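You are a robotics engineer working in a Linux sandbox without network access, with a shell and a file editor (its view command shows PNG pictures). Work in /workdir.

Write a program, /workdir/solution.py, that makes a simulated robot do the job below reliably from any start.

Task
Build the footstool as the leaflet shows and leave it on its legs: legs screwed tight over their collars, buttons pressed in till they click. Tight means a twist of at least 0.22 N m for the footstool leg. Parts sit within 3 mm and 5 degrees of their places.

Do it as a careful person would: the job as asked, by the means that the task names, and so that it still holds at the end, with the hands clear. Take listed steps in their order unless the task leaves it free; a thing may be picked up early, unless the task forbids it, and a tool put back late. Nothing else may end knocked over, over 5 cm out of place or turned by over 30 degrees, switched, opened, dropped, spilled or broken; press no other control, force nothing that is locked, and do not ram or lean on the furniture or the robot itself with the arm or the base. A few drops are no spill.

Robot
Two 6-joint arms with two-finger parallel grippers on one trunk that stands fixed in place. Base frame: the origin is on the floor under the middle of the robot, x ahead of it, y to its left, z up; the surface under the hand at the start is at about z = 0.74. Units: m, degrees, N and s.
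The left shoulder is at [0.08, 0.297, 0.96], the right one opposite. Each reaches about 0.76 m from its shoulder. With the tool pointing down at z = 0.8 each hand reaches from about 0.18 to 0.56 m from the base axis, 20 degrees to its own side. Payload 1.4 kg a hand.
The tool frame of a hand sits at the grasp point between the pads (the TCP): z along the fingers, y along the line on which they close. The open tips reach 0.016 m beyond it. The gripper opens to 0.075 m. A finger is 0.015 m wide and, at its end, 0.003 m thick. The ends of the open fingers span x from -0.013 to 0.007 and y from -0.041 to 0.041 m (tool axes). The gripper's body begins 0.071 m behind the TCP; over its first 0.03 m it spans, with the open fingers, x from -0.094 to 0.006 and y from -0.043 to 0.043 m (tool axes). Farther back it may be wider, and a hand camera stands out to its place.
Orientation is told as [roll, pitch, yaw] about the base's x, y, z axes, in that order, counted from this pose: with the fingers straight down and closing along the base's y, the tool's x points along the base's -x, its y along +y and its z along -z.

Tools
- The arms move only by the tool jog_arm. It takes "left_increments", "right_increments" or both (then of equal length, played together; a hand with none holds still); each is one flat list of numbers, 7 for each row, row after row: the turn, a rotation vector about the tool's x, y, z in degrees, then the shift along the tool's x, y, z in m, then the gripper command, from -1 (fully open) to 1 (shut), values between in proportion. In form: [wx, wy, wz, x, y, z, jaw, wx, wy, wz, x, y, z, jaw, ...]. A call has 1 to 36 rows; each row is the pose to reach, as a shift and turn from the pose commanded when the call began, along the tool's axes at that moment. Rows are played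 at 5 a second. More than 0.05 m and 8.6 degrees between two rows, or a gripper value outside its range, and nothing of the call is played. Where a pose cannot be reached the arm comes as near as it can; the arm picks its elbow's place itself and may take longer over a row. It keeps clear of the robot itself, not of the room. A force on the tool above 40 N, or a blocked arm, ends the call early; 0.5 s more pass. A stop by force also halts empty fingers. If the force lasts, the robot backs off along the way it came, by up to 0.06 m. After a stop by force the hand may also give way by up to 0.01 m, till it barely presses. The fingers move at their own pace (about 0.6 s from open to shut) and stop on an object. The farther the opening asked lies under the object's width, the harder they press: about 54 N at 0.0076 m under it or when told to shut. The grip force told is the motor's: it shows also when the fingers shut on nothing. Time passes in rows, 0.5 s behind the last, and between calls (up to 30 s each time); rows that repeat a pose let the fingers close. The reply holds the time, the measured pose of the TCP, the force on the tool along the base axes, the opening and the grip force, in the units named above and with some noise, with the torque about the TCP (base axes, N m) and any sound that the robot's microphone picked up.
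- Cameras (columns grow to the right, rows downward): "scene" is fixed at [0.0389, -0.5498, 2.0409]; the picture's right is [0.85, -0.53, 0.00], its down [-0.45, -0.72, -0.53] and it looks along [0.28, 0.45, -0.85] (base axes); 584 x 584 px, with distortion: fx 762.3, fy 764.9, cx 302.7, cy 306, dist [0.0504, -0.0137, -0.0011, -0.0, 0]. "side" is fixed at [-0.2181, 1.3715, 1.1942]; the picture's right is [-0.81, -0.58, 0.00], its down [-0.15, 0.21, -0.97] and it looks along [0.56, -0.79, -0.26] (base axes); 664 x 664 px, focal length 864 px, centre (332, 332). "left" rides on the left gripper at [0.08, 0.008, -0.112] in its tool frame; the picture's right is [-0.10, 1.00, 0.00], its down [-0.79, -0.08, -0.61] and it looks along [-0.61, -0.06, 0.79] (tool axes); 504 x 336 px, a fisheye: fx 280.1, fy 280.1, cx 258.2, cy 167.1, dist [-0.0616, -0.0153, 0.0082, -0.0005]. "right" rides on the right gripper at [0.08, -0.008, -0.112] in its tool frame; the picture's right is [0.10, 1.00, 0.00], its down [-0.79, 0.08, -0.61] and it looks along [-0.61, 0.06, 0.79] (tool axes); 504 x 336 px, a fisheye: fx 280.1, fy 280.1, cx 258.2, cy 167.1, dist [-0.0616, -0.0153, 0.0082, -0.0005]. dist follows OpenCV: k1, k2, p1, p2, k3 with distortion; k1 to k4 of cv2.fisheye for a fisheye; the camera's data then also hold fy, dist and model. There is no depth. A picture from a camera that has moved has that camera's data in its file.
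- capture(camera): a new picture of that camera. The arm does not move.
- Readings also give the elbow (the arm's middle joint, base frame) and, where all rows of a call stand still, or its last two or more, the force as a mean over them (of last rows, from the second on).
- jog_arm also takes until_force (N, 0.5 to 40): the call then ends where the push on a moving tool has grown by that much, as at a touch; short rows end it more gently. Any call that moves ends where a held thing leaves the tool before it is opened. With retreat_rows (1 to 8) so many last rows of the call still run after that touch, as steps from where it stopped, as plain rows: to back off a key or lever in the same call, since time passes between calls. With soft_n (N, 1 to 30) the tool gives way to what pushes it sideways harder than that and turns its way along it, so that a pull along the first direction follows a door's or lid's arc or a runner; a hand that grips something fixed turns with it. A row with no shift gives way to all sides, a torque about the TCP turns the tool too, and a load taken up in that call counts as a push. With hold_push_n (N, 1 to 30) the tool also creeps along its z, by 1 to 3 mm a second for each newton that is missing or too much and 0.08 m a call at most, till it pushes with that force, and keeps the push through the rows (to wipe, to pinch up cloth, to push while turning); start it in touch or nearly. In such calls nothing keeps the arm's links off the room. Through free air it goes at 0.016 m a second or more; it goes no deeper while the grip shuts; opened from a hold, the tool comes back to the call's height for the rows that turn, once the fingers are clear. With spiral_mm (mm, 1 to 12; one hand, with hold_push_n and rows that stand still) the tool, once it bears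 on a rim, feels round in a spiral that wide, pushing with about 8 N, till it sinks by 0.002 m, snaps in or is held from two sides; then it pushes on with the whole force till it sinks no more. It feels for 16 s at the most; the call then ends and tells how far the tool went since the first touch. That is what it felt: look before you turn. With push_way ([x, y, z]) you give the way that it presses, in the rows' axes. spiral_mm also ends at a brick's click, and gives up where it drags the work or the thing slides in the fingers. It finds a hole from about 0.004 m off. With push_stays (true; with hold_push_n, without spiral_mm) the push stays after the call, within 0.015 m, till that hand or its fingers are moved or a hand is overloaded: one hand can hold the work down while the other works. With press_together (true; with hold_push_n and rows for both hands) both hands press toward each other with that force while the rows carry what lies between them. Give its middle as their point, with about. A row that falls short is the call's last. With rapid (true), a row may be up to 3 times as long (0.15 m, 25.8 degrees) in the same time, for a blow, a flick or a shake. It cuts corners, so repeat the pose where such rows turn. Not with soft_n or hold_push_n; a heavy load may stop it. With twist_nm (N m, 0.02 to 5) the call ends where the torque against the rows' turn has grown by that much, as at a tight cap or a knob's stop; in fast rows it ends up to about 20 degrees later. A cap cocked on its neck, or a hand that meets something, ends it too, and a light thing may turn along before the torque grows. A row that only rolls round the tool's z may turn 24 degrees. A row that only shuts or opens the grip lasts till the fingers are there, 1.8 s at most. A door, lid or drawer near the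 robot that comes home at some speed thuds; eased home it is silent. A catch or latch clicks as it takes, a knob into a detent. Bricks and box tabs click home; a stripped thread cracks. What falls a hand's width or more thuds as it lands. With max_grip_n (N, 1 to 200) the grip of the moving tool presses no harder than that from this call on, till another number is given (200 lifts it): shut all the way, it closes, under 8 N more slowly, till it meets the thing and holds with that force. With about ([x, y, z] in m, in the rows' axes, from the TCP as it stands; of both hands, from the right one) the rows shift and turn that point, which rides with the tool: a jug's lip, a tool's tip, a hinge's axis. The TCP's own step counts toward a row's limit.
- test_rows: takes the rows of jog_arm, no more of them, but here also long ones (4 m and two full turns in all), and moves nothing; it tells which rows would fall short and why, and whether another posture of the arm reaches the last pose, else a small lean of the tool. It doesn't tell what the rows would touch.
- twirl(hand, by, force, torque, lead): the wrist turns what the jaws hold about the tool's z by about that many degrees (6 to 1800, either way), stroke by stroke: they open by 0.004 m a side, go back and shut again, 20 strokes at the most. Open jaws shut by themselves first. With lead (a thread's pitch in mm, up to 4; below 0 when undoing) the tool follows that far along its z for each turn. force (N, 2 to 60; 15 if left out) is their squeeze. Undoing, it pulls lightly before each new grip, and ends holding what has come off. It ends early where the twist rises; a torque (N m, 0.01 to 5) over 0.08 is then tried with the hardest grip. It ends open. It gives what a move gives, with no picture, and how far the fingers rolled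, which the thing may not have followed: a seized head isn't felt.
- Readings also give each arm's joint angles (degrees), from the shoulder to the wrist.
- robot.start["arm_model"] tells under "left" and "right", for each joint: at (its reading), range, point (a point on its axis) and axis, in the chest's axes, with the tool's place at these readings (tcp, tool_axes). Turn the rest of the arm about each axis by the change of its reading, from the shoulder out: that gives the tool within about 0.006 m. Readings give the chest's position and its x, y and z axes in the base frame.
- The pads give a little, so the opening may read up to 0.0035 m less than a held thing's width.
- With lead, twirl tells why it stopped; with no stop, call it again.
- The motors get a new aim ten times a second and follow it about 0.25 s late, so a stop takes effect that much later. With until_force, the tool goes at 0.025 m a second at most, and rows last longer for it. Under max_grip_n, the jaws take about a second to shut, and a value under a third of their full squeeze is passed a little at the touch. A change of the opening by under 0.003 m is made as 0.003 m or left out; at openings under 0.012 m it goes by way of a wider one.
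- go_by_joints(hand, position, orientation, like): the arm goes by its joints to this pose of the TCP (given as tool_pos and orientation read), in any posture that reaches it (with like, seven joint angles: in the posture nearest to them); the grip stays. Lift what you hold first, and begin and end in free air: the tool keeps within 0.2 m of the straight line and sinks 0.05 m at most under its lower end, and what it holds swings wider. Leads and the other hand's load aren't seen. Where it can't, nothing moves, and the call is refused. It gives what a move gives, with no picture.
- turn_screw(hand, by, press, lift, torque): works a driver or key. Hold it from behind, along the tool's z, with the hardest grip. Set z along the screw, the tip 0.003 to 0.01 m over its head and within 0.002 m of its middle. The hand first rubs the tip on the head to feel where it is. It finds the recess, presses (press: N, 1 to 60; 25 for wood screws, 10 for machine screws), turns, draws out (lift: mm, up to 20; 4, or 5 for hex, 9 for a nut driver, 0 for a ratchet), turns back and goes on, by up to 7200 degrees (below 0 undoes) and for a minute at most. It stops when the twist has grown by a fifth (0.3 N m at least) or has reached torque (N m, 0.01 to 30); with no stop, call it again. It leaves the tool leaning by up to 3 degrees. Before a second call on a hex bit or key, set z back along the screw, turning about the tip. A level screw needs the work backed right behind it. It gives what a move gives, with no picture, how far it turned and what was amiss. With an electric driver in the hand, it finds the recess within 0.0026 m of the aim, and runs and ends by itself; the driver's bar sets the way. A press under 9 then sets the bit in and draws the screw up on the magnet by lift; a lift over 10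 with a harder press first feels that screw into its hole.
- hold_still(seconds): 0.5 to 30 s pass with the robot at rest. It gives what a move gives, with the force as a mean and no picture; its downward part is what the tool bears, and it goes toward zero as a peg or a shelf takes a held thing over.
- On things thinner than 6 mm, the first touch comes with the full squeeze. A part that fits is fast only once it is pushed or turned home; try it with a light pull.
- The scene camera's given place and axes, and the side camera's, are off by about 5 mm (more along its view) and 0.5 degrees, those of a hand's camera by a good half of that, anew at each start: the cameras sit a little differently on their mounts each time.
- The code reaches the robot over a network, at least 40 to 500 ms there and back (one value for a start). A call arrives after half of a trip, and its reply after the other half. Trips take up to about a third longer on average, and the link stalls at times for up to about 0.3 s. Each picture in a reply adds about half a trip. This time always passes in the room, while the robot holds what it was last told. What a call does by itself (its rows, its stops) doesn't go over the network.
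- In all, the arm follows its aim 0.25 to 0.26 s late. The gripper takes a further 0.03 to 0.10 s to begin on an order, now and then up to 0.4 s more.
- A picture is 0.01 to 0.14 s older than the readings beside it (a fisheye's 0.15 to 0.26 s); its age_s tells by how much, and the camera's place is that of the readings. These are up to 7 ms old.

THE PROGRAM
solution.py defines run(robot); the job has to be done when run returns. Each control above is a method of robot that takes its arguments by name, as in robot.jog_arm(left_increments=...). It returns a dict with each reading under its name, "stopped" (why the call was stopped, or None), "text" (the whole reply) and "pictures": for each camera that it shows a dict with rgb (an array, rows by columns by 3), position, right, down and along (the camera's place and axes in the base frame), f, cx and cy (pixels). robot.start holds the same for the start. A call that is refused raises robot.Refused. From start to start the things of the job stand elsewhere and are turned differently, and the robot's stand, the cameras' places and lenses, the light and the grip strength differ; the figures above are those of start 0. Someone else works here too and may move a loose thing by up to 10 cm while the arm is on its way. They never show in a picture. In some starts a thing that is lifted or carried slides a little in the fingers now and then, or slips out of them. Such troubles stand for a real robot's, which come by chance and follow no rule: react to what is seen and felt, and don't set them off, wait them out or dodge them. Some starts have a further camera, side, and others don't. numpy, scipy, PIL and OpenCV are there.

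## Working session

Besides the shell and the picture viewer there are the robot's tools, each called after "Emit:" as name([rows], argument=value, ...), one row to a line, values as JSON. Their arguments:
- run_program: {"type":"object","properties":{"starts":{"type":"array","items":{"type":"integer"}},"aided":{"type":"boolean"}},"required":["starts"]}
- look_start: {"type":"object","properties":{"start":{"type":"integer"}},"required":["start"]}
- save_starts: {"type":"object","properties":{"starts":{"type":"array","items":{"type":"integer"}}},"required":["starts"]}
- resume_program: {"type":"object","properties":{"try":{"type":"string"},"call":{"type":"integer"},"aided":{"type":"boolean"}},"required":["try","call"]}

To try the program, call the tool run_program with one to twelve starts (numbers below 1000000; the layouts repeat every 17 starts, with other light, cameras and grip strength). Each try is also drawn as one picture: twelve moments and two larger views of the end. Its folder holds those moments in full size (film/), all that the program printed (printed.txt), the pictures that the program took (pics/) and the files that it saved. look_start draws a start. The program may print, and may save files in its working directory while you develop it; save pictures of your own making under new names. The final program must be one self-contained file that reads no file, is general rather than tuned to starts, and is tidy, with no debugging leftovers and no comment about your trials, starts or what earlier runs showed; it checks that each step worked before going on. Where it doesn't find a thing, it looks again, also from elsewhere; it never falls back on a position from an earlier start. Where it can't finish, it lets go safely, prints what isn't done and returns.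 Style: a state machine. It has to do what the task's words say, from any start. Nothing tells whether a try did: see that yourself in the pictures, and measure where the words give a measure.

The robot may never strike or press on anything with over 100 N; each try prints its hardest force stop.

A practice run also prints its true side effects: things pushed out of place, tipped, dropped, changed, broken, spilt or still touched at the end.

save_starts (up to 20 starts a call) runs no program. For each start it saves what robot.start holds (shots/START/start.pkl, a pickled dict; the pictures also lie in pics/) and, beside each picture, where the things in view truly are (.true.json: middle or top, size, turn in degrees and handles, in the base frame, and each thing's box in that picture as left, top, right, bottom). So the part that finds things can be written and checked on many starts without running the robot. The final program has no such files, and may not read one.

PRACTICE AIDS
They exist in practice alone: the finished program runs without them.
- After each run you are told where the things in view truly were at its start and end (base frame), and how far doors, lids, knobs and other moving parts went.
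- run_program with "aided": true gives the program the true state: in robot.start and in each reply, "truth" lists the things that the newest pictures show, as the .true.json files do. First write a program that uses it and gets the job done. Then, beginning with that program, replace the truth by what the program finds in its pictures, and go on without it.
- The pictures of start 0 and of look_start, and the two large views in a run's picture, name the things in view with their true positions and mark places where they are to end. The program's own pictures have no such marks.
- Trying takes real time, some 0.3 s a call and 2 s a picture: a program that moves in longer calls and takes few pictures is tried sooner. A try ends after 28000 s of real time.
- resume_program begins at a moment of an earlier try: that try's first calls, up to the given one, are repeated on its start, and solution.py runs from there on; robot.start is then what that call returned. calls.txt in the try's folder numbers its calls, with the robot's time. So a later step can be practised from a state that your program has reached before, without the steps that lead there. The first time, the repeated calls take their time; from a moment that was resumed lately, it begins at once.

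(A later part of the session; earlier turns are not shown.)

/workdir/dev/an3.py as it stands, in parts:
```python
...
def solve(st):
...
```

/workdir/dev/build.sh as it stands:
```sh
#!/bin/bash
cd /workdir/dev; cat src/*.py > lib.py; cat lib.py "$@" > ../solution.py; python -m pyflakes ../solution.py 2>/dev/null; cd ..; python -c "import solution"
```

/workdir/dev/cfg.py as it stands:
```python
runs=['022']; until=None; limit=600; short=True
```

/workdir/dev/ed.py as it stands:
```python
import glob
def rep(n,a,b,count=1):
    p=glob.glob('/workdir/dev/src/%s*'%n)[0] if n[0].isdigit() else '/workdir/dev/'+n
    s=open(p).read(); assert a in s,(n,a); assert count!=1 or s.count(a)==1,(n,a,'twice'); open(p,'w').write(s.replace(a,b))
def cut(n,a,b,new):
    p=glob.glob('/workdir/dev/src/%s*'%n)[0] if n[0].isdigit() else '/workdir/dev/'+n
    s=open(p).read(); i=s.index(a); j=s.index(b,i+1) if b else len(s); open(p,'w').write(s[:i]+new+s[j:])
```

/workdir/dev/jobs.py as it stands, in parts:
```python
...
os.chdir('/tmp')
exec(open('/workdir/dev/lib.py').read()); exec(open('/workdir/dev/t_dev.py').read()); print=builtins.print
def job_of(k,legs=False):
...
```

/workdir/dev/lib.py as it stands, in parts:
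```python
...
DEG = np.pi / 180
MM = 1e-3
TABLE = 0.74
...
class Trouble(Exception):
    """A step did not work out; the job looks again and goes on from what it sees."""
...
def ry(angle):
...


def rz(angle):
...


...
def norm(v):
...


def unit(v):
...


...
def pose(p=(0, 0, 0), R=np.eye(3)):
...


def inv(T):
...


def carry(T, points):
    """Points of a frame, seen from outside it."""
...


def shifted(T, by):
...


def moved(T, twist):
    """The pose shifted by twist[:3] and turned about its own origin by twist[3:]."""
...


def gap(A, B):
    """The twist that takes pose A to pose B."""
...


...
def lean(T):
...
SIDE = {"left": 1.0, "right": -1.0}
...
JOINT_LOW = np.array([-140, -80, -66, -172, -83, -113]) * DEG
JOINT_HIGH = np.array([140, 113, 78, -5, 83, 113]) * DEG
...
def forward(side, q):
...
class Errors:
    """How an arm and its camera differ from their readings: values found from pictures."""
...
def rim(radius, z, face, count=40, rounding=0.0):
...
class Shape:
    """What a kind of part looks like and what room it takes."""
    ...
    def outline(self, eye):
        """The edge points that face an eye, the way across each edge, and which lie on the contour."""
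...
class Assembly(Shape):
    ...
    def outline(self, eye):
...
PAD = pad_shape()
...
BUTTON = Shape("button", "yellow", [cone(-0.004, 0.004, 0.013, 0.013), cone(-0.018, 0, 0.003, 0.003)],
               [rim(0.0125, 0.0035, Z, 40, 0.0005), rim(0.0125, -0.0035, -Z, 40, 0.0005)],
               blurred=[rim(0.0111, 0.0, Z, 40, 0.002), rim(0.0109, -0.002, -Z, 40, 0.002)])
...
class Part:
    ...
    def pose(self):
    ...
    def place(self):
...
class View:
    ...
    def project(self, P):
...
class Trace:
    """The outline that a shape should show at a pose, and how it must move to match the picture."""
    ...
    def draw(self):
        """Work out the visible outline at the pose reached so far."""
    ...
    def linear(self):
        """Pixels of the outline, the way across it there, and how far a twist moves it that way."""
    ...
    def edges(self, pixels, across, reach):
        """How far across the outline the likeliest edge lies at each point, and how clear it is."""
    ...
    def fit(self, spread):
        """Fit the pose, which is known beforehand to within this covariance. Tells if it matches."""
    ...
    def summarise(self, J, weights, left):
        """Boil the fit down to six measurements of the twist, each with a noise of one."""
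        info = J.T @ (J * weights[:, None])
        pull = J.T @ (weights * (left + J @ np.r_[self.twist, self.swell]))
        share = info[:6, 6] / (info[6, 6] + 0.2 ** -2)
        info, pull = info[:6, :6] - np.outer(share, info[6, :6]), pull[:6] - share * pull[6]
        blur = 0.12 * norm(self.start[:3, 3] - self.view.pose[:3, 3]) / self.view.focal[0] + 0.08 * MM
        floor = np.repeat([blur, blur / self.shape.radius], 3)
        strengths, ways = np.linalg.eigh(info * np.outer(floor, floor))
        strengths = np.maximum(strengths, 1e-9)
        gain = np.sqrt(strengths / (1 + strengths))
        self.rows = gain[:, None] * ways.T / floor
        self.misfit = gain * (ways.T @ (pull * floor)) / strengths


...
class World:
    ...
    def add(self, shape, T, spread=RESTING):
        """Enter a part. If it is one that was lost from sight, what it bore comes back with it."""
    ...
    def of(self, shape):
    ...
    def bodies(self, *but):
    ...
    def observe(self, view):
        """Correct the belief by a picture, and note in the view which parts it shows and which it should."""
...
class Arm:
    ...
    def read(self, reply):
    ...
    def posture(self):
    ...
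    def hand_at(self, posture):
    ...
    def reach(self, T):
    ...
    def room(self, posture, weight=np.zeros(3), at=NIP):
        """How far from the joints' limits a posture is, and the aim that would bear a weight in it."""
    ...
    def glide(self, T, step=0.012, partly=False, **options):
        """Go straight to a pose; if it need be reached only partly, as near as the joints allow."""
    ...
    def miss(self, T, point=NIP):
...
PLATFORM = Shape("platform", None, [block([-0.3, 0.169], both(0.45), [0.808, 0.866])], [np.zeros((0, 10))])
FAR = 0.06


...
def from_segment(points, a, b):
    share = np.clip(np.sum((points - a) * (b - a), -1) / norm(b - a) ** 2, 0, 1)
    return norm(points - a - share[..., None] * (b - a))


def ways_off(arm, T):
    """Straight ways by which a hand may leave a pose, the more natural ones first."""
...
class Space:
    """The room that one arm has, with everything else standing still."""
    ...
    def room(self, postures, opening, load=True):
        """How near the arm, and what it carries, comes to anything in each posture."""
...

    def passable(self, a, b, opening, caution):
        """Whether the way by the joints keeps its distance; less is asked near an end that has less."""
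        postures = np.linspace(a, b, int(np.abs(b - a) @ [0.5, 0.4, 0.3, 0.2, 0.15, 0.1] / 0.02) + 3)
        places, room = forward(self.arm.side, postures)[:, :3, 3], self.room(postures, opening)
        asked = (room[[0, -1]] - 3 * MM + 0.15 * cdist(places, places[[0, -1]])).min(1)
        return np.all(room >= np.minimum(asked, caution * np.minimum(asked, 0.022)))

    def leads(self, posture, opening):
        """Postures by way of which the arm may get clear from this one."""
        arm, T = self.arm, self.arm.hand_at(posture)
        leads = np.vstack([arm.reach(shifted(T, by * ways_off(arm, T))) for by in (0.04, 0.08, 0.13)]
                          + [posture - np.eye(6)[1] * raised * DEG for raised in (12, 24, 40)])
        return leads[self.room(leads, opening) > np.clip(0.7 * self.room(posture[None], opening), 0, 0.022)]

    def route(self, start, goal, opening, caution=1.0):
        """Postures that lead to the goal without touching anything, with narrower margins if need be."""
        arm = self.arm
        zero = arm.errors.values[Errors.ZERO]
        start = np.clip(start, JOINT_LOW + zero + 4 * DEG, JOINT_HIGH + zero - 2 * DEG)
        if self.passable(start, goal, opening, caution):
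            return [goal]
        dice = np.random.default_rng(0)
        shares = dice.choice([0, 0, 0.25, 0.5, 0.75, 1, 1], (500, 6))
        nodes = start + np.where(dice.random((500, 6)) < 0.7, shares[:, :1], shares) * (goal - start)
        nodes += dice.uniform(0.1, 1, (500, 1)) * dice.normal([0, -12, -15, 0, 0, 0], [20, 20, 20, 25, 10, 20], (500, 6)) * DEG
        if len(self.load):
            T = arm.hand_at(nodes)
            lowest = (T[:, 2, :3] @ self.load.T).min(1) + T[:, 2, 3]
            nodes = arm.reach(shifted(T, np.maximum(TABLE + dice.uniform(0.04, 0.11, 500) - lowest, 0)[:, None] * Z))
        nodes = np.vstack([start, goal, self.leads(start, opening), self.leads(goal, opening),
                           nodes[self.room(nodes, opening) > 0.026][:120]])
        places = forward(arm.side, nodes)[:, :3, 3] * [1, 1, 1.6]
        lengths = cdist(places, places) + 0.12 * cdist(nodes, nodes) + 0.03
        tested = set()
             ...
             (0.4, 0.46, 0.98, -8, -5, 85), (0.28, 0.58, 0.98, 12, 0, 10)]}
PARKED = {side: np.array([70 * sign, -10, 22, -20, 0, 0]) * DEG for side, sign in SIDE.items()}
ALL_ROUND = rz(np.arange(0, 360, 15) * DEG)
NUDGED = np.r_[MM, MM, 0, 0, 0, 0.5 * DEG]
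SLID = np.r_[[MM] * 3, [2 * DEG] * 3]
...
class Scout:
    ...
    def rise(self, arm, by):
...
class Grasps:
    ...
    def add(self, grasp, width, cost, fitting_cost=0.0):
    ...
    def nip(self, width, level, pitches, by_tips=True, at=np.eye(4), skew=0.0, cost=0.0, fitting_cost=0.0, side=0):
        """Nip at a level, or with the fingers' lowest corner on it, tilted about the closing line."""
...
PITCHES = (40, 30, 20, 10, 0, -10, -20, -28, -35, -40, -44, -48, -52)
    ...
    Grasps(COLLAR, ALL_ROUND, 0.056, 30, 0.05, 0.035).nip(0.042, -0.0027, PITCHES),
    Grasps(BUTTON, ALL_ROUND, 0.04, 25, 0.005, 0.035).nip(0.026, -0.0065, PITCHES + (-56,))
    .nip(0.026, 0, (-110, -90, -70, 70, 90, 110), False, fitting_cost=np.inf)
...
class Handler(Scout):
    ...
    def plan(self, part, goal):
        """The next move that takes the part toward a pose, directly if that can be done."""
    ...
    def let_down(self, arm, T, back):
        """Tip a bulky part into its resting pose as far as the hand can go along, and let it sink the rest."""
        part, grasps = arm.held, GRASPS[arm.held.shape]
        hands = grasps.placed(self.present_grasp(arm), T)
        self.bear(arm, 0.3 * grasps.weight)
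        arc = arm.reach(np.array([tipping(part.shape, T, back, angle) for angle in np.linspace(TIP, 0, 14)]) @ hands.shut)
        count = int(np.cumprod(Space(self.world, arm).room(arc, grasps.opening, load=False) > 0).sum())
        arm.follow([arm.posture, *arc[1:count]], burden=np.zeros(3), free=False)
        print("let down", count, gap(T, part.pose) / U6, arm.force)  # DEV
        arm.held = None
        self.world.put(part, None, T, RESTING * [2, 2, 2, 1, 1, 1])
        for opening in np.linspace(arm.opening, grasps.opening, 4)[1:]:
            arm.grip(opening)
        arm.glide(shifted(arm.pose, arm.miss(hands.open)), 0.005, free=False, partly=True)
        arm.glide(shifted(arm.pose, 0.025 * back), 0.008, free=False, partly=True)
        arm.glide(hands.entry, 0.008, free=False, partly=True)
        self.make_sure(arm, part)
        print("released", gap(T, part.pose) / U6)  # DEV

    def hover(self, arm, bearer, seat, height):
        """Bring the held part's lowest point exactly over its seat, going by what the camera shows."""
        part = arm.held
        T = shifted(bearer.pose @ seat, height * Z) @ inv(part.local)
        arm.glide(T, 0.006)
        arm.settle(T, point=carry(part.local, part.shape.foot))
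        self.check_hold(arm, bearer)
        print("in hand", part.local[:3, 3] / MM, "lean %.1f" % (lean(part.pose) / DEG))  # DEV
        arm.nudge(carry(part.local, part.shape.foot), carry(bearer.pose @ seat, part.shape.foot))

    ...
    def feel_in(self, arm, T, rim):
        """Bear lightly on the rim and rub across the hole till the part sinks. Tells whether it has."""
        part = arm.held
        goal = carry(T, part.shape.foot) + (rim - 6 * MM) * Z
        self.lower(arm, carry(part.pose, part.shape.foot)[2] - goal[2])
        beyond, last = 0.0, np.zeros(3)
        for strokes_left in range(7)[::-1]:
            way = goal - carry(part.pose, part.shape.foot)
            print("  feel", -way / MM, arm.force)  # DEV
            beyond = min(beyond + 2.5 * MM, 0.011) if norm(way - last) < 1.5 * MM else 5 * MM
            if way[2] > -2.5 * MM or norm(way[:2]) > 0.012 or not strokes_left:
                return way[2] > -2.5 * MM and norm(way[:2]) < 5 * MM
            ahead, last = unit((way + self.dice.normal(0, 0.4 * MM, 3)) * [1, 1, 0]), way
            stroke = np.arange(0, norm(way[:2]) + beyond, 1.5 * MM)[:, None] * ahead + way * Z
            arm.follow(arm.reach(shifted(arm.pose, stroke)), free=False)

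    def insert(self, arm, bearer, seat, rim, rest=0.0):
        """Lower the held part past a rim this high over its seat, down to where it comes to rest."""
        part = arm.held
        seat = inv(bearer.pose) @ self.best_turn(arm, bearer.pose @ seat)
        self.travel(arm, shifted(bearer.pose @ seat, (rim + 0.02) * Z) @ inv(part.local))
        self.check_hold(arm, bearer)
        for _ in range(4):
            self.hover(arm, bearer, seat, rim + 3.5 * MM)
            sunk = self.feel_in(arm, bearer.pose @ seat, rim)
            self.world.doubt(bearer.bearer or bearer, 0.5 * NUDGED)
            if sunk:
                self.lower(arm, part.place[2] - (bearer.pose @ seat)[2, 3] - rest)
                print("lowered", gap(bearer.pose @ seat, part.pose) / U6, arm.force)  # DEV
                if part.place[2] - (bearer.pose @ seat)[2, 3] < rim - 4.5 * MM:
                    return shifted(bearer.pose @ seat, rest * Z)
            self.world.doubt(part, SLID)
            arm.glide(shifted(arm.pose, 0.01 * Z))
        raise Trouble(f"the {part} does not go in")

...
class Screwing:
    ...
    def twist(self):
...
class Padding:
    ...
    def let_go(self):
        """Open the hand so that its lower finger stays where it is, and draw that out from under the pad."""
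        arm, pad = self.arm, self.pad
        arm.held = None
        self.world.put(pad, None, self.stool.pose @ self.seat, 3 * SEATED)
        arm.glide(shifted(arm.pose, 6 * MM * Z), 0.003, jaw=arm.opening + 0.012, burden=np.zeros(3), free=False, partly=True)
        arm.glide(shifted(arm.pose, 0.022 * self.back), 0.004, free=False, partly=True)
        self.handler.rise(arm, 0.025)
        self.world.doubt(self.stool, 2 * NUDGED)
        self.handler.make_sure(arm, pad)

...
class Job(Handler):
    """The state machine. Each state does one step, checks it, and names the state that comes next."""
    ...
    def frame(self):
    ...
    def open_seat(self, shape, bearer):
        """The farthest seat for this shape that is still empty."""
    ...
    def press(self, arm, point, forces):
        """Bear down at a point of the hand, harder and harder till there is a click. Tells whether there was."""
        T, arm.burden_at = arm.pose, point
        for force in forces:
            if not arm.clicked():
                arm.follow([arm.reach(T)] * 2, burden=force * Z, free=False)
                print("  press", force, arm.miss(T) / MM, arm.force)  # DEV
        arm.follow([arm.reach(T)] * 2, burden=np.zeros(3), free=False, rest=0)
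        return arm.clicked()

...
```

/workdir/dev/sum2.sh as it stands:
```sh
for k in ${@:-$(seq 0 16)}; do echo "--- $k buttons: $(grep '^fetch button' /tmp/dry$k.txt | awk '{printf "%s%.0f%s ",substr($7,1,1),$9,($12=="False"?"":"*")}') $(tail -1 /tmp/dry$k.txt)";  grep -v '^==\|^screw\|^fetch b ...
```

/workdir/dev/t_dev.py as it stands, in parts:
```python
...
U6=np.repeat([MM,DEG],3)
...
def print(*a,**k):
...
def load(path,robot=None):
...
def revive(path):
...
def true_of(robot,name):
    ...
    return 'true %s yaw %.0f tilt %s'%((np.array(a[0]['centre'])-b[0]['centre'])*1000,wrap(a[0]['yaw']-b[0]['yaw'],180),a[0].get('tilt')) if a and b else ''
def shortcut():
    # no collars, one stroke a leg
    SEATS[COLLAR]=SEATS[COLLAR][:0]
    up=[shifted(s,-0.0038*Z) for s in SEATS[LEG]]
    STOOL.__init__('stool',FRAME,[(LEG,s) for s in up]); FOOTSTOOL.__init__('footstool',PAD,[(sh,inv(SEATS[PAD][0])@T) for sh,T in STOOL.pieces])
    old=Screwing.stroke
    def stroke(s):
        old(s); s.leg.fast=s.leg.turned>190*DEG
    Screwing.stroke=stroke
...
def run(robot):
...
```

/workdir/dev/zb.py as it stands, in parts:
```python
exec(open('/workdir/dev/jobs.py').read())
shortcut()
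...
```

View /workdir/view/a.png

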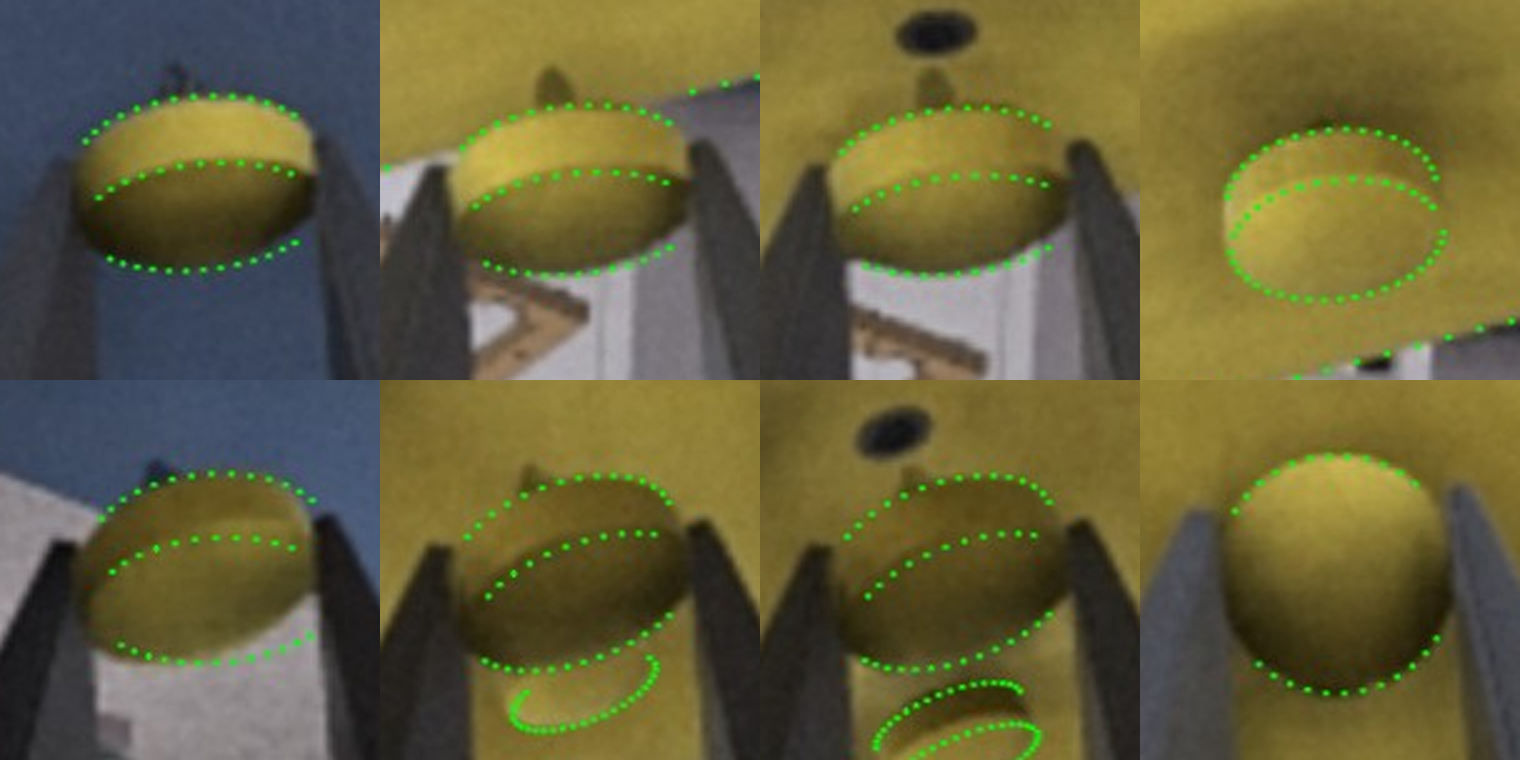

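```bash
cd /workdir/dev && cat > /tmp/butfit.py <<'E'
exec(open('/workdir/dev/jobs.py').read())
shortcut()
def shape_of(p):
    r1,r2,h,b=p
    return Shape('button','yellow',BUTTON.solids,[rim(r1-b,h-b,Z,40,b),rim(r2-b,b-h,-Z,40,b)])
F=sorted(glob.glob('/workdir/runs/020_start*/look*.pkl'))+sorted(glob.glob('/workdir/runs/02[34]_start1/look*.pkl'))
V=[]
for f in F:
    j=load(f); bs=[b for b in j.world.of(BUTTON) if norm(j.view.pose[:3,3]-b.place)<.21 and b.bearer is None]
    if not bs: continue
    j=revive(f); j.view.seen={}; j.world.observe(j.view)
    for b in j.world.of(BUTTON):
        if norm(j.view.pose[:3,3]-b.place)<.21 and b.bearer is None and j.view.seen.get(b,0)>.6: V.append([j.view,b.pose,j.world.bodies(b)+j.world.fixtures,f])
print(len(V))
p=np.array([.013,.013,.004,.0005])
S=np.diag(np.r_[[1*MM]*3,[4*DEG]*3]**2)
for it in range(4):
    A=np.diag([1/(1*MM)**2]*4); b=np.zeros(4); rs=[]; sh=shape_of(p); alt=[shape_of(p+1e-5*e) for e in np.eye(4)]
    for v,T,others,f in V:
        t=Trace(v,sh,T,others)
        if not t.fit(S): continue
        t.draw(); px,ac,J,_=t.linear(); mis,clear=t.edges(px,ac,2); Tn=moved(T,t.twist); eye=carry(inv(Tn),v.pose[:3,3])
        P0=sh.outline(eye)[0]; idx=cdist(t.points,P0).argmin(1)
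        D=np.array([np.sum((v.project(carry(Tn,a.outline(eye)[0][idx]))-px)*ac,1)/1e-5 for a in alt]).T
        w=clear/(.5**2)/(1+(mis/.8)**2)
        JJ=np.c_[J,t.contour,D]; m=mis
        H=JJ.T@(JJ*w[:,None]); g=JJ.T@(w*m); H[:6,:6]+=np.linalg.inv(S); g[:6]-=np.linalg.solve(S,t.twist); H[6,6]+=1/.2**2
        K=H[7:,:7]@np.linalg.inv(H[:7,:7]); A+=H[7:,7:]-K@H[:7,7:]; b+=g[7:]-K@g[:7]
        t2=Trace(v,sh,T,others); t2.fit(np.diag(np.r_[[6*MM]*3,[4*DEG]*3]**2))
        rs.append((np.sqrt(np.average(np.minimum(mis**2,2),weights=clear+1e-9)),t.match,np.arccos(unit(eye)[2])/DEG,t2.twist[:3]@unit(T[:3,3]-v.pose[:3,3])/MM))
    rs=np.array(rs); print(p*1000,len(rs),np.nanmean(rs,0),np.sqrt(np.diag(np.linalg.inv(A)))*1000)
    print('   depth bias by view angle',[(a,int(m.sum()),round(float(rs[m,3].mean()),1),round(float(rs[m,3].std()),1)) for a in range(0,90,15) for m in [abs(rs[:,2]-a-7.5)<7.5] if m.any()])
    p=p+np.linalg.solve(A,b); p[3]=np.clip(p[3],1e-4,.0014)
E
python /tmp/butfit.py; cat > /tmp/r.py <<'E'
exec(open('/workdir/dev/jobs.py').read())
shortcut()
j,_=load(glob.glob('/workdir/runs/024_start1/state_454*')[0]); a=j.arms[1]; s=Space(j.world,a)
print(a.posture/DEG,a.pose[:3,3],a.opening,s.room(a.posture[None],a.opening),len(s.leads(a.posture,a.opening)))
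T=a.pose
for w in ways_off(a,T): print(w,[ (round(float(s.room(a.reach(shifted(T,d*w)[None]),a.opening)[0]*1000)),) for d in (.01,.02,.04,.08,.13)])
for l in s.leads(a.posture,a.opening): print(l/DEG,s.room(np.linspace(a.posture,l,8),a.opening)*1000)
E
python /tmp/r.py
```

```text
76
[13.  13.   4.   0.5] 76 [ 0.7   0.94 57.88  4.17] [0.02 0.03 0.02 0.  ]
   depth bias by view angle [(0, 3, 2.7, 0.8), (15, 4, 4.8, 0.6), (30, 8, 3.9, 1.3), (45, 23, 4.1, 1.8), (60, 26, 4.7, 2.2), (75, 8, 3.8, 2.1)]
[12.94 12.78  3.49  0.5 ] 76 [ 0.4   0.96 55.41  0.96] [0.03 0.03 0.04 0.12]
   depth bias by view angle [(0, 3, 1.2, 0.8), (15, 4, 1.7, 0.5), (30, 10, 1.1, 0.7), (45, 30, 0.7, 1.3), (60, 20, 1.6, 2.2), (75, 5, 0.1, 1.0)]
[13.04 12.83  3.47  0.81] 76 [ 0.36  0.96 55.39  0.53] [0.03 0.03 0.04 0.11]
   depth bias by view angle [(0, 3, 1.5, 1.2), (15, 4, 1.4, 0.3), (30, 10, 0.9, 0.7), (45, 31, 0.2, 1.2), (60, 19, 1.0, 2.3), (75, 5, -0.3, 1.1)]
[13.04 12.82  3.43  0.76] 76 [ 0.36  0.96 55.36  0.47] [0.03 0.03 0.04 0.11]
   depth bias by view angle [(0, 3, 1.4, 1.1), (15, 4, 1.3, 0.3), (30, 10, 0.8, 0.7), (45, 31, 0.0, 1.2), (60, 19, 0.9, 2.3), (75, 5, -0.3, 1.0)]
[  32.21   44.03   29.2  -163.25  -83.04   89.68] [0.47 0.36 0.94] 0.0559 [-1.] 0
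[0. 0. 1.] [(-1000,), (-1000,), (-1000,), (-1000,), (-1000,)]
[-0.45  0.55  0.7 ] [(-1000,), (-1000,), (-1000,), (-1000,), (-1000,)]
[-0.63  0.78 -0.01] [(-1000,), (-1000,), (-1000,), (-1000,), (-1000,)]
[-0.7  -0.1   0.71] [(-1000,), (-1000,), (-1000,), (-1000,), (-1000,)]
[-0.99  0.1  -0.02] [(-1000,), (-1000,), (-1000,), (-1000,), (-1000,)]
[0.1  0.99 0.  ] [(-1000,), (-1000,), (-1000,), (-1000,), (-1000,)]
[-0.76 -0.62  0.18] [(-1000,), (-1000,), (-1000,), (-1000,), (-1000,)]
```

```bash
cd /workdir/dev && sed 's/BUTTON/COLLAR/g;s/\[.013,.013,.004,.0005\]/[.0211,.0211,.004,.0002]/;s/.button.,.yellow./"collar","brass"/;s/\[4\*DEG\]/[1*DEG]/g;s/<.21/<.24/g' /tmp/butfit.py > /tmp/colfit.py; python /tmp/colfit.py | sed -n '1,3p;8,9p'; cat >> /tmp/r.py <<'E'
zero=a.errors.values[Errors.ZERO]; st=np.clip(a.posture, JOINT_LOW + zero + 4 * DEG, JOINT_HIGH + zero - 2 * DEG); print(zero/DEG,st/DEG,s.room(st[None],a.opening))
for l in s.leads(st,a.opening): print(l/DEG,s.room(np.linspace(st,l,8),a.opening)*1000, s.passable(st,l,a.opening,1))
b=min(j.world.of(BUTTON),key=lambda p:norm(p.place-[.573,-.039,.757])); m=j.plan(b,j.frame.pose@j.open_seat(BUTTON,j.frame)); goal=a.reach(shifted(b.pose@m.grasp.open,.035*Z)); print(goal/DEG)
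try: print(np.array(s.route(a.posture,goal,a.opening))/DEG)
except Trouble as e: print(e)
print(np.array(s.route(a.posture,PARKED['left'],a.opening))/DEG)
E
python /tmp/r.py | tail -n +9
```

```text
60
[21.1 21.1  4.   0.2] 60 [ 0.27  0.95 45.58 -0.47] [0.03 0.05 0.03 0.  ]
   depth bias by view angle [(0, 2, -0.9, 0.2), (15, 3, -0.6, 0.8), (30, 26, -0.5, 0.9), (45, 22, -0.1, 1.1), (60, 7, -1.3, 1.3)]
[ 0.04 -0.07  0.52 -1.77  0.06 -1.8 ] [  32.21   44.03   29.2  -163.25  -78.94   89.68] [-0.]
[  32.1    30.02   28.01 -148.04  -78.83   89.68] [ -4.13 -14.77 -14.75 -10.33  -0.58   9.89  20.68  31.65] False
[  32.03   23.13   24.41 -137.56  -78.76   89.68] [ -4.13 -14.71  -8.18   8.41  25.66  41.96  58.85  60.  ] False
[  32.21   32.03   29.2  -163.25  -78.94   89.68] [ -4.13 -14.65 -14.51 -10.85  -1.49   9.43  19.14  30.32] False
[  32.21   20.03   29.2  -163.25  -78.94   89.68] [ -4.13 -14.51  -1.49  19.14  38.77  59.81  60.    60.  ] False
[  32.21    4.03   29.2  -163.25  -78.94   89.68] [-4.13 -7.1  26.6  59.81 60.   60.   60.   60.  ] False
[-33.29  67.48 -43.82 -57.88   1.49   2.92]
the left arm finds no free way
[[ 47.13  26.37  19.31 -46.38 -56.74  41.63]
 [ 70.   -10.    22.   -20.     0.     0.  ]]Traceback (most recent call last):
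  File "/tmp/colfit.py", line 24, in <module>
    D=np.array([np.sum((v.project(carry(Tn,a.outline(eye)[0][idx]))-px)*ac,1)/1e-5 for a in alt]).T
                                           ~~~~~~~~~~~~~~~~~^^^^^
IndexError: index 53 is out of bounds for axis 0 with size 53
```

```bash
cd /workdir/dev && python - <<'E'
from ed import *
rep('05',"[rim(0.0125, 0.0035, Z, 40, 0.0005), rim(0.0125, -0.0035, -Z, 40, 0.0005)]","[rim(0.0122, 0.0027, Z, 40, 0.00075), rim(0.012, -0.0027, -Z, 40, 0.00075)]")
cut('25',"        blur = 0.12 *",None,'''        sight = self.start[:3, 3] - self.view.pose[:3, 3]
        blur = 0.12 * norm(sight) / self.view.focal[0] + 0.08 * MM
        floor = np.diag(np.repeat([blur, blur / self.shape.radius], 3))
        floor[:3, :3] += 1.5 * blur / self.shape.radius * np.outer(sight, unit(sight))
        strengths, ways = np.linalg.eigh(floor @ info @ floor)
        strengths = np.maximum(strengths, 1e-9)
        gain = np.sqrt(strengths / (1 + strengths))
        self.rows = gain[:, None] * ways.T @ inv(floor)
        self.misfit = gain * (ways.T @ floor @ pull) / strengths
''')
rep('50',"nodes = start + np.where(dice.random((500, 6)) < 0.7, shares[:, :1], shares) * (goal - start)\n","""nodes = start + np.where(dice.random((500, 6)) < 0.7, shares[:, :1], shares) * (goal - start)
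        nodes[::6] += dice.random((84, 1)) * (PARKED[arm.side] - nodes[::6])
""")
rep('55',"PARKED = {side: np.array([70 * sign, -10, 22, -20, 0, 0]) * DEG for side, sign in SIDE.items()}\n","")
rep('50',"FAR = 0.06\n","PARKED = {side: np.array([70 * sign, -10, 22, -20, 0, 0]) * DEG for side, sign in SIDE.items()}\nFAR = 0.06\n")
rep('75',"        self.handler.rise(arm, 0.025)\n","        arm.glide(shifted(pad.pose @ arm.move.grasp.entry, 0.024 * Z), partly=True)\n")
rep('60',".nip(0.026, -0.0065, PITCHES + (-56,))",".nip(0.026, -0.005, PITCHES + (-56,))")
rep('t_dev.py',"def shortcut():","""def true_button(arm):
    p=true_of(arm.robot,'pad'); bs=[b for b in true_of(arm.robot,'button') if 'rack' not in b['name'] and norm(np.subtract(b['centre'],arm.pose[:3,3]))<.075]
    if not p or not bs: return ''
    b=min(bs,key=lambda b:norm(np.subtract(b['centre'],arm.pose[:3,3]))); h=carry(pose(np.add(p[0]['centre'],.005*Z),rz(p[0]['yaw']*DEG)),PAD.holes); d=b['centre']-h
    return 'TRUE %s tilt %s'%(np.round(d[norm(d).argmin()]*1000),b['tilt'])
def shortcut():""")
rep('60','print("  feel", -way / MM, arm.force)','print("  feel", -way / MM, arm.force, true_button(arm))')
rep('60','print("lowered", gap(bearer.pose @ seat, part.pose) / U6, arm.force)','print("lowered", gap(bearer.pose @ seat, part.pose) / U6, arm.force, true_button(arm))')
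rep('60','''        print("released", gap(T, part.pose) / U6)  # DEV
''','''        print("released", gap(T, part.pose) / U6, true_button(arm))  # DEV
''',2)
rep('60','"lean %.1f" % (lean(part.pose) / DEG))','"lean %.1f" % (lean(part.pose) / DEG), gap(bearer.pose @ seat, part.pose)[:3] / MM, true_button(arm))')
rep('90','arm.miss(T) / MM, arm.force)','arm.miss(T) / MM, arm.force, true_button(arm))')
E
cat > x_but.py <<'E'
def experiment(job,state):
    import types
    T=np.array([[.23,.633],[.311,-.299],[.685,-.197],[.573,-.037]])
    old=Job.loose
    def loose(s,sh):
        r=old(s,sh)
        if sh is BUTTON:
            for b in r:
                if norm(T-b.place[:2]).min()<.02: b.known=True
            r=[b for b in r if getattr(b,'known',0)] or r
        return r
    Job.loose=loose
    job.run(state)
E
bash build.sh t_dev.py x_but.py; echo "runs=['022']; until=None; limit=420; short=True" > cfg.py; BEGIN=pad timeout 550 python fake.py 1; bash sum2.sh 1
```

```text
--- 1 buttons: l2 l0 l1 l0 l1 r2 r3* l0 r2* l0  == end cpu 13 t 380
pad left 2.2 pitch 72;
```

Emit:
resume_program(try="022_start1", call=420, aided=true)

```text
start 1: the program ran to its end; ended at 1129 s after 220 calls; force stops 0; side effects: none; picture: runs/025_start1/film.png
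truly, at the start (base frame, m): footstool frame middle [0.472, 0.217, 0.762], turned 81.0 degrees; leg collar middle [0.449, -0.173, 0.744], turned -176.0 degrees; leg collar middle [0.473, -0.036, 0.744], turned 10.0 degrees; leg collar middle [0.506, -0.313, 0.744], turned 70.0 degrees; leg collar middle [0.226, -0.024, 0.744], turned 70.0 degrees; footstool slat middle [0.248, 0.305, 0.746], turned 159.0 degrees; footstool slat middle [0.255, 0.122, 0.746], turned 4.0 degrees; footstool pad middle [0.41, 0.593, 0.767], turned -93.0 degrees; footstool leg middle [0.501, -0.241, 0.805], turned -52.0 degrees; footstool leg middle [0.553, 0.024, 0.805], turned -103.0 degrees; footstool leg middle [0.552, -0.123, 0.805], turned 89.0 degrees; footstool leg middle [0.628, -0.189, 0.805], turned 89.0 degrees; footstool button middle [0.316, 0.107, 0.751], turned 38.0 degrees; footstool button middle [0.311, -0.299, 0.751], turned -86.0 degrees; footstool button middle [0.685, -0.197, 0.751], turned 143.0 degrees; footstool button middle [0.573, -0.037, 0.751], turned 45.0 degrees
truly, at the end (base frame, m): footstool frame middle [0.44, 0.209, 0.885], turned 30.0 degrees; leg collar middle [0.449, -0.173, 0.744], turned -176.0 degrees; leg collar middle [0.473, -0.036, 0.744], turned 10.0 degrees; leg collar middle [0.506, -0.313, 0.744], turned 70.0 degrees; leg collar middle [0.226, -0.024, 0.744], turned 70.0 degrees; footstool slat middle [0.483, 0.233, 0.901], turned 29.0 degrees; footstool slat middle [0.396, 0.184, 0.901], turned 30.0 degrees; footstool pad middle [0.44, 0.208, 0.924], turned -150.0 degrees; footstool leg middle [0.376, 0.082, 0.805], turned -22.0 degrees; footstool leg middle [0.298, 0.218, 0.805], turned -135.0 degrees; footstool leg middle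 [0.503, 0.335, 0.805], turned 136.0 degrees; footstool leg middle [0.581, 0.199, 0.805], turned 152.0 degrees; footstool button middle [0.504, 0.291, 0.951], turned 76.0 degrees; footstool button middle [0.322, 0.406, 0.751], turned 124.0 degrees; footstool button middle [0.275, 0.07, 0.748], turned -164.0 degrees; footstool button middle [0.543, 0.221, 0.951], turned 74.0 degrees
resumed /workdir/runs/022_start1/state_420_762.4.pkl 0.0085
ended ('buttons', 640, 1129.3) t 1129.3 real 460 cpu 39
```

```bash
cd /workdir; grep -v 'nudge\|^grasp\|^lifted\|^seen\|^ see.*[]] $\|^grip' runs/025_start1/log.txt | sed 's/ !col[^ ]*//g' | cut -c1-130 | head -130
```

```text
=== pad call 421 t 764 cpu 0
fetch pad at [0.409, 0.591, 0.772] left cost 3.4 pitch 72 False
 see 423 l [0.44 0.65 0.59] but:0.80/26
 see 435 l [-0.01 -0.35 -0.04] pad:0.97/2
 see 437 l [-0.   -0.13 -0.04] pad:1.00/1
pad [ 0.44 -3.03 50.79  1.2   1.99  0.28] [ 3.4  2.6 -5.3] true [ 0. -3. 89.] yaw 0 tilt 2
 see 441 l [-0.14 -0.38 -0.25] pad:1.00/0
pad [ 0.1  -1.72 27.61  2.23  0.79 -0.2 ] [ 1.3  1.  -5.4] true [ 0. -2. 67.] yaw 0 tilt 2
 see 443 l [-0.01 -0.19  0.2 ] pad:1.00/0
pad [ 1.   -1.23 19.85  2.1   0.77 -0.15] [ 0.2  0.7 -1.7] true [ 1. -1. 59.] yaw 0 tilt 2
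pad [ 0.11 -1.15  7.14  2.    1.33 -0.01] [ 0.7  1.  -0.2] true [ 0. -1. 46.] yaw 0 tilt 3
pad [ 0.11 -1.15  7.14  2.    1.33 -0.01] [ 0.7  1.  -0.2] true [ 0. -1. 46.] yaw 0 tilt 3
pad [ 0.11 -1.15  7.14  2.    1.33 -0.01] [ 0.7  1.  -0.2] true [ 0. -1. 46.] yaw 0 tilt 3
pad [ 0.11 -1.15  7.14  2.    1.33 -0.01] [ 0.7  1.  -0.2] true [ 0. -1. 46.] yaw 0 tilt 3
pad [ 0.11 -1.15  7.14  2.    1.33 -0.01] [ 0.7  1.  -0.2] true [ 0. -1. 46.] yaw 0 tilt 3
 see 446 l [0.02 0.27 0.14] pad:1.00/0
pad [-1.18  0.14  2.5   0.86 -0.52 -0.16] [0.7 0.2 2.2] true [-1.  0. 42.] yaw 0 tilt 1
pad [-0.21 -0.88 -1.24  0.33 -0.4   0.76] [ 0.6 -1.  -1.9] true [ 0.  0. 39.] yaw 0 tilt 0
=== buttons call 451 t 814 cpu 3
fetch button at [0.574, -0.038, 0.757] left cost 2.5 pitch 35 False
 see 459 l [-0.68  0.05 -0.69] but:1.00/0
 see 461 l [-0.05  0.29 -0.16] but:1.00/2
 see 465 l [-0.2  -0.04  0.07] but:0.81/3
in hand [ -3.07  -0.06 -13.61] lean 0.4 [ 0.68 -1.05 15.14] TRUE [ 1. -1. 16.] tilt 2
  feel [0.12 0.04 2.91] [ 5.6 -0.5  1.5] TRUE [1. 0. 9.] tilt 2
  feel [0.16 0.63 2.27] [-4.1  0.4 -2.5] TRUE [1. 0. 8.] tilt 2
lowered [ 0.93  0.5   5.47 -0.06 -0.2  -0.09] [4.9 0.  0.6] TRUE [2. 0. 7.] tilt 2
  press 9 [-0.25  0.27  5.7 ] [ 2.5 -0.7  8.9] TRUE [1. 0. 0.] tilt 3
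HEARD snap
  press 13 [ 0.09 -0.06  6.28] [-1.  -0.6  9.6] TRUE [ 1.  0. -1.] tilt 3
released [-0.04  0.16 -2.18 -1.17  3.15  0.08] TRUE [ 1.  0. -1.] tilt 0
=== buttons call 482 t 860 cpu 5
fetch button at [0.229, 0.635, 0.752] left cost 1.1 pitch 28 False
 see 493 l [ 0.15 -0.03  0.  ] but:1.00/1
 see 495 l [ 0.19 -0.43  0.29] but:0.92/3
 see 497 l [-0.19 -0.56 -0.01] but:0.85/2
in hand [ -2.39  -0.3  -11.9 ] lean 0.3 [ 0.37 -2.   13.95] TRUE [ 1. -2. 15.] tilt 1
  feel [ 0.35 -0.3   2.58] [ 4.2 -1.2  1.4] TRUE [ 1. -0.  9.] tilt 1
  feel [-0.02 -0.03  2.37] [ 4.7 -0.6  1.1] TRUE [-0. -0.  9.] tilt 0
lowered [ 0.33  0.03  2.42  0.24 -1.37 -0.18] [ 4.9 -0.5  0.9] TRUE [ 1. -0.  4.] tilt 0
  press 9 [-0.07 -0.37  2.11] [ 1.5 -0.6  9.6] TRUE [-0.  1.  1.] tilt 0
  press 13 [-0.48 -0.58  2.22] [-3.1 -0.1 11.9] TRUE [ 1. -0.  0.] tilt 1
  press 17 [ 1.39 -0.81  3.83] [-0.3 -0.6 20.1] TRUE [ 1. -0.  0.] tilt 1
released [-0.7   0.14 -3.   -1.13  3.01  0.07] TRUE [ 1. -0.  0.] tilt 0
=== buttons call 512 t 904 cpu 7
HEARD snap
  press 10 [-0.66 -0.1   0.51] [-0.8 -0.7 11.9] TRUE [ 1. -0. -1.] tilt 0
=== buttons call 520 t 915 cpu 7
fetch button at [0.684, -0.197, 0.758] right cost 3.2 pitch 48 [0.28 0.06 0.76]
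 see 532 r [-0.1  -0.15 -0.18] but:1.00/4
 see 534 r [ 0.46 -0.45 -0.1 ] but:0.96/4
put down [-1.31 -0.74 -0.53  0.13 -0.04  0.37] [-0.2 -0.3  1. ]
 see 540 r [ 0.18 -0.12 -0.05] !but:0.41/-1
lost sight of the button at [0.274, 0.059, 0.758]
buttons: the button at [0.274, 0.059, 0.758] did not stay where it was put
=== buttons call 541 t 949 cpu 8
 see 543 r [-0.31  0.22  0.06]
 see 545 r [0.06 0.54 0.19] !but:0.52/-1
 see 547 r [ 0.6   0.16 -0.19]
  find button tilt 35 [274.03  71.7  755.67] match 0.88
fetch button at [0.311, -0.3, 0.758] right cost 3.0 pitch 35 [0.49 0.05 0.76]
 see 561 r [0.38 0.   0.12] but:0.96/1
 see 563 r [-0.11  0.52  0.03] but:1.00/1
put down [ 2.07  1.32  1.46  0.27 -0.18  0.3 ] [-0.4 -0.1  1.1]
 see 570 r [-0.12  0.84  0.02] !but:0.33/-1
lost sight of the button at [0.487, 0.046, 0.758]
buttons: the button at [0.487, 0.046, 0.758] did not stay where it was put
=== buttons call 571 t 997 cpu 12
 see 576 r [-0.38 -0.44 -0.17] !but:0.00/-1
 see 578 r [-0.04 -0.17 -0.14] !but:0.35/-1
  find button tilt 44 [475.63  45.44 753.41] match 0.89
fetch button at [0.476, 0.045, 0.753] left cost 3.1 pitch 10 [0.37 0.44 0.76]
 see 593 l [ 0.12  0.35 -0.04] but:0.85/1
buttons: the left arm finds no free way
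=== buttons call 594 t 1040 cpu 18
buttons: the left arm finds no free way
=== buttons call 596 t 1045 cpu 21
buttons: the left arm finds no free way
=== buttons call 598 t 1051 cpu 24
 see 601 l [-0.32  0.55 -0.37] but:1.00/5
put down [ 0.74  0.42  0.06 -0.01 -0.01  0.09] [ 0.8 -0.5  3.5]
released [-0.01  0.24  0.   -0.   -0.   -0.  ] TRUE [ -71.  179. -200.] tilt 0
fetch button at [0.42, -0.089, 0.757] left cost 0.7 pitch 28 False
buttons: the left arm finds no free way
=== buttons call 608 t 1075 cpu 33
fetch button at [0.245, -0.106, 0.758] left cost 0.6 pitch 28 False
 see 611 l [ 0.2  -0.13  1.17]
 see 615 l [-0.02  0.34 -0.08]
 see 618 l [ 0.57 -0.12 -0.21] but:1.00/0
 see 620 l [-0.46 -1.04 -0.31] but:0.96/2
 see 622 l [-0.05 -0.1   0.11] but:0.96/0
in hand [ -2.54   0.05 -12.36] lean 0.6 [-1.33 -0.38 13.22] 
  feel [-4.13  0.6   3.4 ] [ 4.  -1.   3.6] 
  feel [1.84 0.17 0.04] [-5.8  0.1 -2.2] TRUE [ 1.  0. -1.] tilt 0
lowered [ 1.46  0.51  2.74 -0.36  0.92  0.06] [ 0.7 -1.2  2.1] TRUE [ 1.  0. -1.] tilt 0
  press 9 [-0.13  0.17  1.59] [-1.7  0.  10.6] TRUE [ 1.  0. -1.] tilt 0
  press 13 [-1.15  0.28  1.23] [-3.9  0.2 11.8] TRUE [ 1.  0. -1.] tilt 0
  press 17 [0.12 0.09 2.38] [-2.6 -0.2 19.9] TRUE [ 1.  0. -1.] tilt 0
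released [-0.09 -0.05 -2.18 -0.96 -0.11 -0.03] 
=== buttons call 640 t 1129 cpu 39
```

```bash
cd /workdir/dev && cat > troute.py <<'E'
# random route queries round the footstool
exec(open('/workdir/dev/jobs.py').read())
shortcut()
res=[]; N=[0]
old=Space.passable
def p(s,*a): N[0]+=1; return old(s,*a)
Space.passable=p
for f in glob.glob('/workdir/runs/025_start1/state_594*')+glob.glob('/workdir/runs/025_start1/state_608*')+['/workdir/dev/jobs/4_buttons.pkl']:
    j=load(f); j=j[0] if isinstance(j,tuple) else j
    a=j.arms[1]; s=Space(j.world,a,alone=True); r=np.random.default_rng(1)
    T=pose(np.c_[r.uniform(.2,.6,600),r.uniform(-.2,.6,600),np.full(600,.8)],rz(r.uniform(-3,3,600))@ry(r.uniform(-.7,.5,600)))
    T=T[norm(T[:,:2,3]-j.frame.place[:2])<.36]; Q=a.reach(T); Q=Q[s.room(Q,.04)>.004]
    for i in range(12):
        N[0]=0; t=time.process_time()
        try: w=s.route(Q[2*i],Q[2*i+1],.04); L=np.abs(np.diff([Q[2*i],*w],axis=0)).max(1).sum()/DEG
        except Trouble: L=np.nan
        res.append((N[0],time.process_time()-t,L))
res=np.array(res); print(res[:,0].astype(int)); print(res[:,2].round()); print('fails',np.isnan(res[:,2]).sum(),np.nanmean(res,0))
E
python troute.py
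python - <<'E'
from ed import *
cut('50',"    def passable(self","    def leads(self",'''    def snag(self, a, b, opening, caution):
        """Where the way by the joints fails to keep its distance, if anywhere; less is asked near an end that has less."""
        postures = np.linspace(a, b, int(np.abs(b - a) @ SWEEP / 0.02) + 3)
        places, room = forward(self.arm.side, postures)[:, :3, 3], self.room(postures, opening)
        asked = (room[[0, -1]] - 3 * MM + 0.15 * cdist(places, places[[0, -1]])).min(1)
        spare = room - np.minimum(asked, caution * np.minimum(asked, 0.022))
        return postures[spare.argmin()] if spare.min() < 0 else None

''')
cut('50',"    def route(self",None,'''    def waypoints(self, start, goal, opening, dice):
        """Free postures round about the straight way and above it."""
        arm, count = self.arm, 600
        shares = dice.choice([0, 0, 0.25, 0.5, 0.75, 1, 1], (count, 6))
        nodes = start + np.where(dice.random((count, 6)) < 0.7, shares[:, :1], shares) * (goal - start)
        nodes[::5, 1:] += dice.random((count // 5, 1)) * (PARKED[arm.side] - nodes[::5])[:, 1:]
        nodes += dice.uniform(0.1, 1.2, (count, 1)) * dice.normal([0, -14, -15, 0, 0, 0], [20, 20, 20, 25, 10, 20], (count, 6)) * DEG
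        if len(self.load):
            T = arm.hand_at(nodes)
            lowest = (T[:, 2, :3] @ self.load.T).min(1) + T[:, 2, 3]
            nodes = arm.reach(shifted(T, np.maximum(TABLE + dice.uniform(0.04, 0.11, count) - lowest, 0)[:, None] * Z))
        return nodes[self.room(nodes, opening) > 0.026][:130]

    def route(self, start, goal, opening):
        """Postures that lead to the goal without touching anything, with narrower margins if need be."""
        zero = self.arm.errors.values[Errors.ZERO]
        start = np.clip(start, JOINT_LOW + zero + 4 * DEG, JOINT_HIGH + zero - 2 * DEG)
        if self.snag(start, goal, opening, 1) is None:
            return [goal]
        dice = np.random.default_rng(0)
        ends = np.vstack([start, goal, self.leads(start, opening), self.leads(goal, opening)])
        for caution in (1, 0.5):
            way = self.shortest(np.vstack([ends, self.waypoints(start, goal, opening, dice)]), opening, caution)
            if way:
                return way
        raise Trouble(f"the {self.arm.side} arm finds no free way")

    def shortest(self, nodes, opening, caution):
        """A free way from the first posture to the second by the others. Legs that pass near a snag are shunned."""
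        places, points = forward(self.arm.side, nodes)[:, :3, 3] * [1, 1, 1.6], nodes * SWEEP
        lengths = cdist(places, places) + 0.12 * cdist(nodes, nodes) + 0.03
        untested = np.ones(lengths.shape, bool)
        for _ in range(200):
            before = dijkstra(lengths, indices=0, return_predecessors=True)[1]
            way = [1]
            while way[0] > 0:
                way.insert(0, before[way[0]])
            if way[0] < 0:
                break
            for a, b in zip(way, way[1:]):
                snag = self.snag(nodes[a], nodes[b], opening, caution) if untested[a, b] else None
                untested[a, b] = False
                if snag is not None:
                    lengths[a, b] = lengths[b, a] = np.inf
                    lengths += 0.3 * untested * np.exp(-(from_segment(snag * SWEEP, points, points[:, None]) / 0.07) ** 2)
                    break
            else:
                return list(nodes[way[1:]])
        return None
''')
rep('50',"/ norm(b - a) ** 2, 0, 1)","/ (norm(b - a) ** 2 + 1e-12), 0, 1)")
rep('50',"FAR = 0.06\n","SWEEP = np.array([0.5, 0.4, 0.3, 0.2, 0.15, 0.1])\nFAR = 0.06\n")
rep('troute.py',"Space.passable","Space.snag",2)
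E
grep -n passable src/*.py; bash build.sh t_dev.py; python troute.py
```

```text
[  4 298  28 362 357 381   1   1   1 308   1 342   4 279  16 682 710 779   1   1   1 485   1 682 252 720   6   1   1   1   1   1   1   1   1   1]
[ 63.  88.  38.  nan  nan  nan  35.  33.  82.  nan  15.  nan  63.  88.  38. 152. 235.  nan  35.  33.  82. 163.  15.  nan  93. 122.  80. 124. 118.  21.  41.  65.  76.  44.  34.  40.]
fails 7 [186.44   1.08  72.99]
[ 7 42 14 39 53 41  1  1  1 48  1 29  4 43  4 56 55 36  1  1  1 42  1 34 56 59  4  1  1  1  1  1  1  1  1  1]
[ 63.  87.  90. 195. 254. 170.  35.  33.  82. 191.  15. 155.  98. 152.  53. 214. 235. 170.  35.  33.  82. 198.  15. 181. 133. 129.  80. 124. 118.  21.  41.  65.  76.  44.  34.  40.]
fails 0 [ 18.97   0.15 103.92]
```

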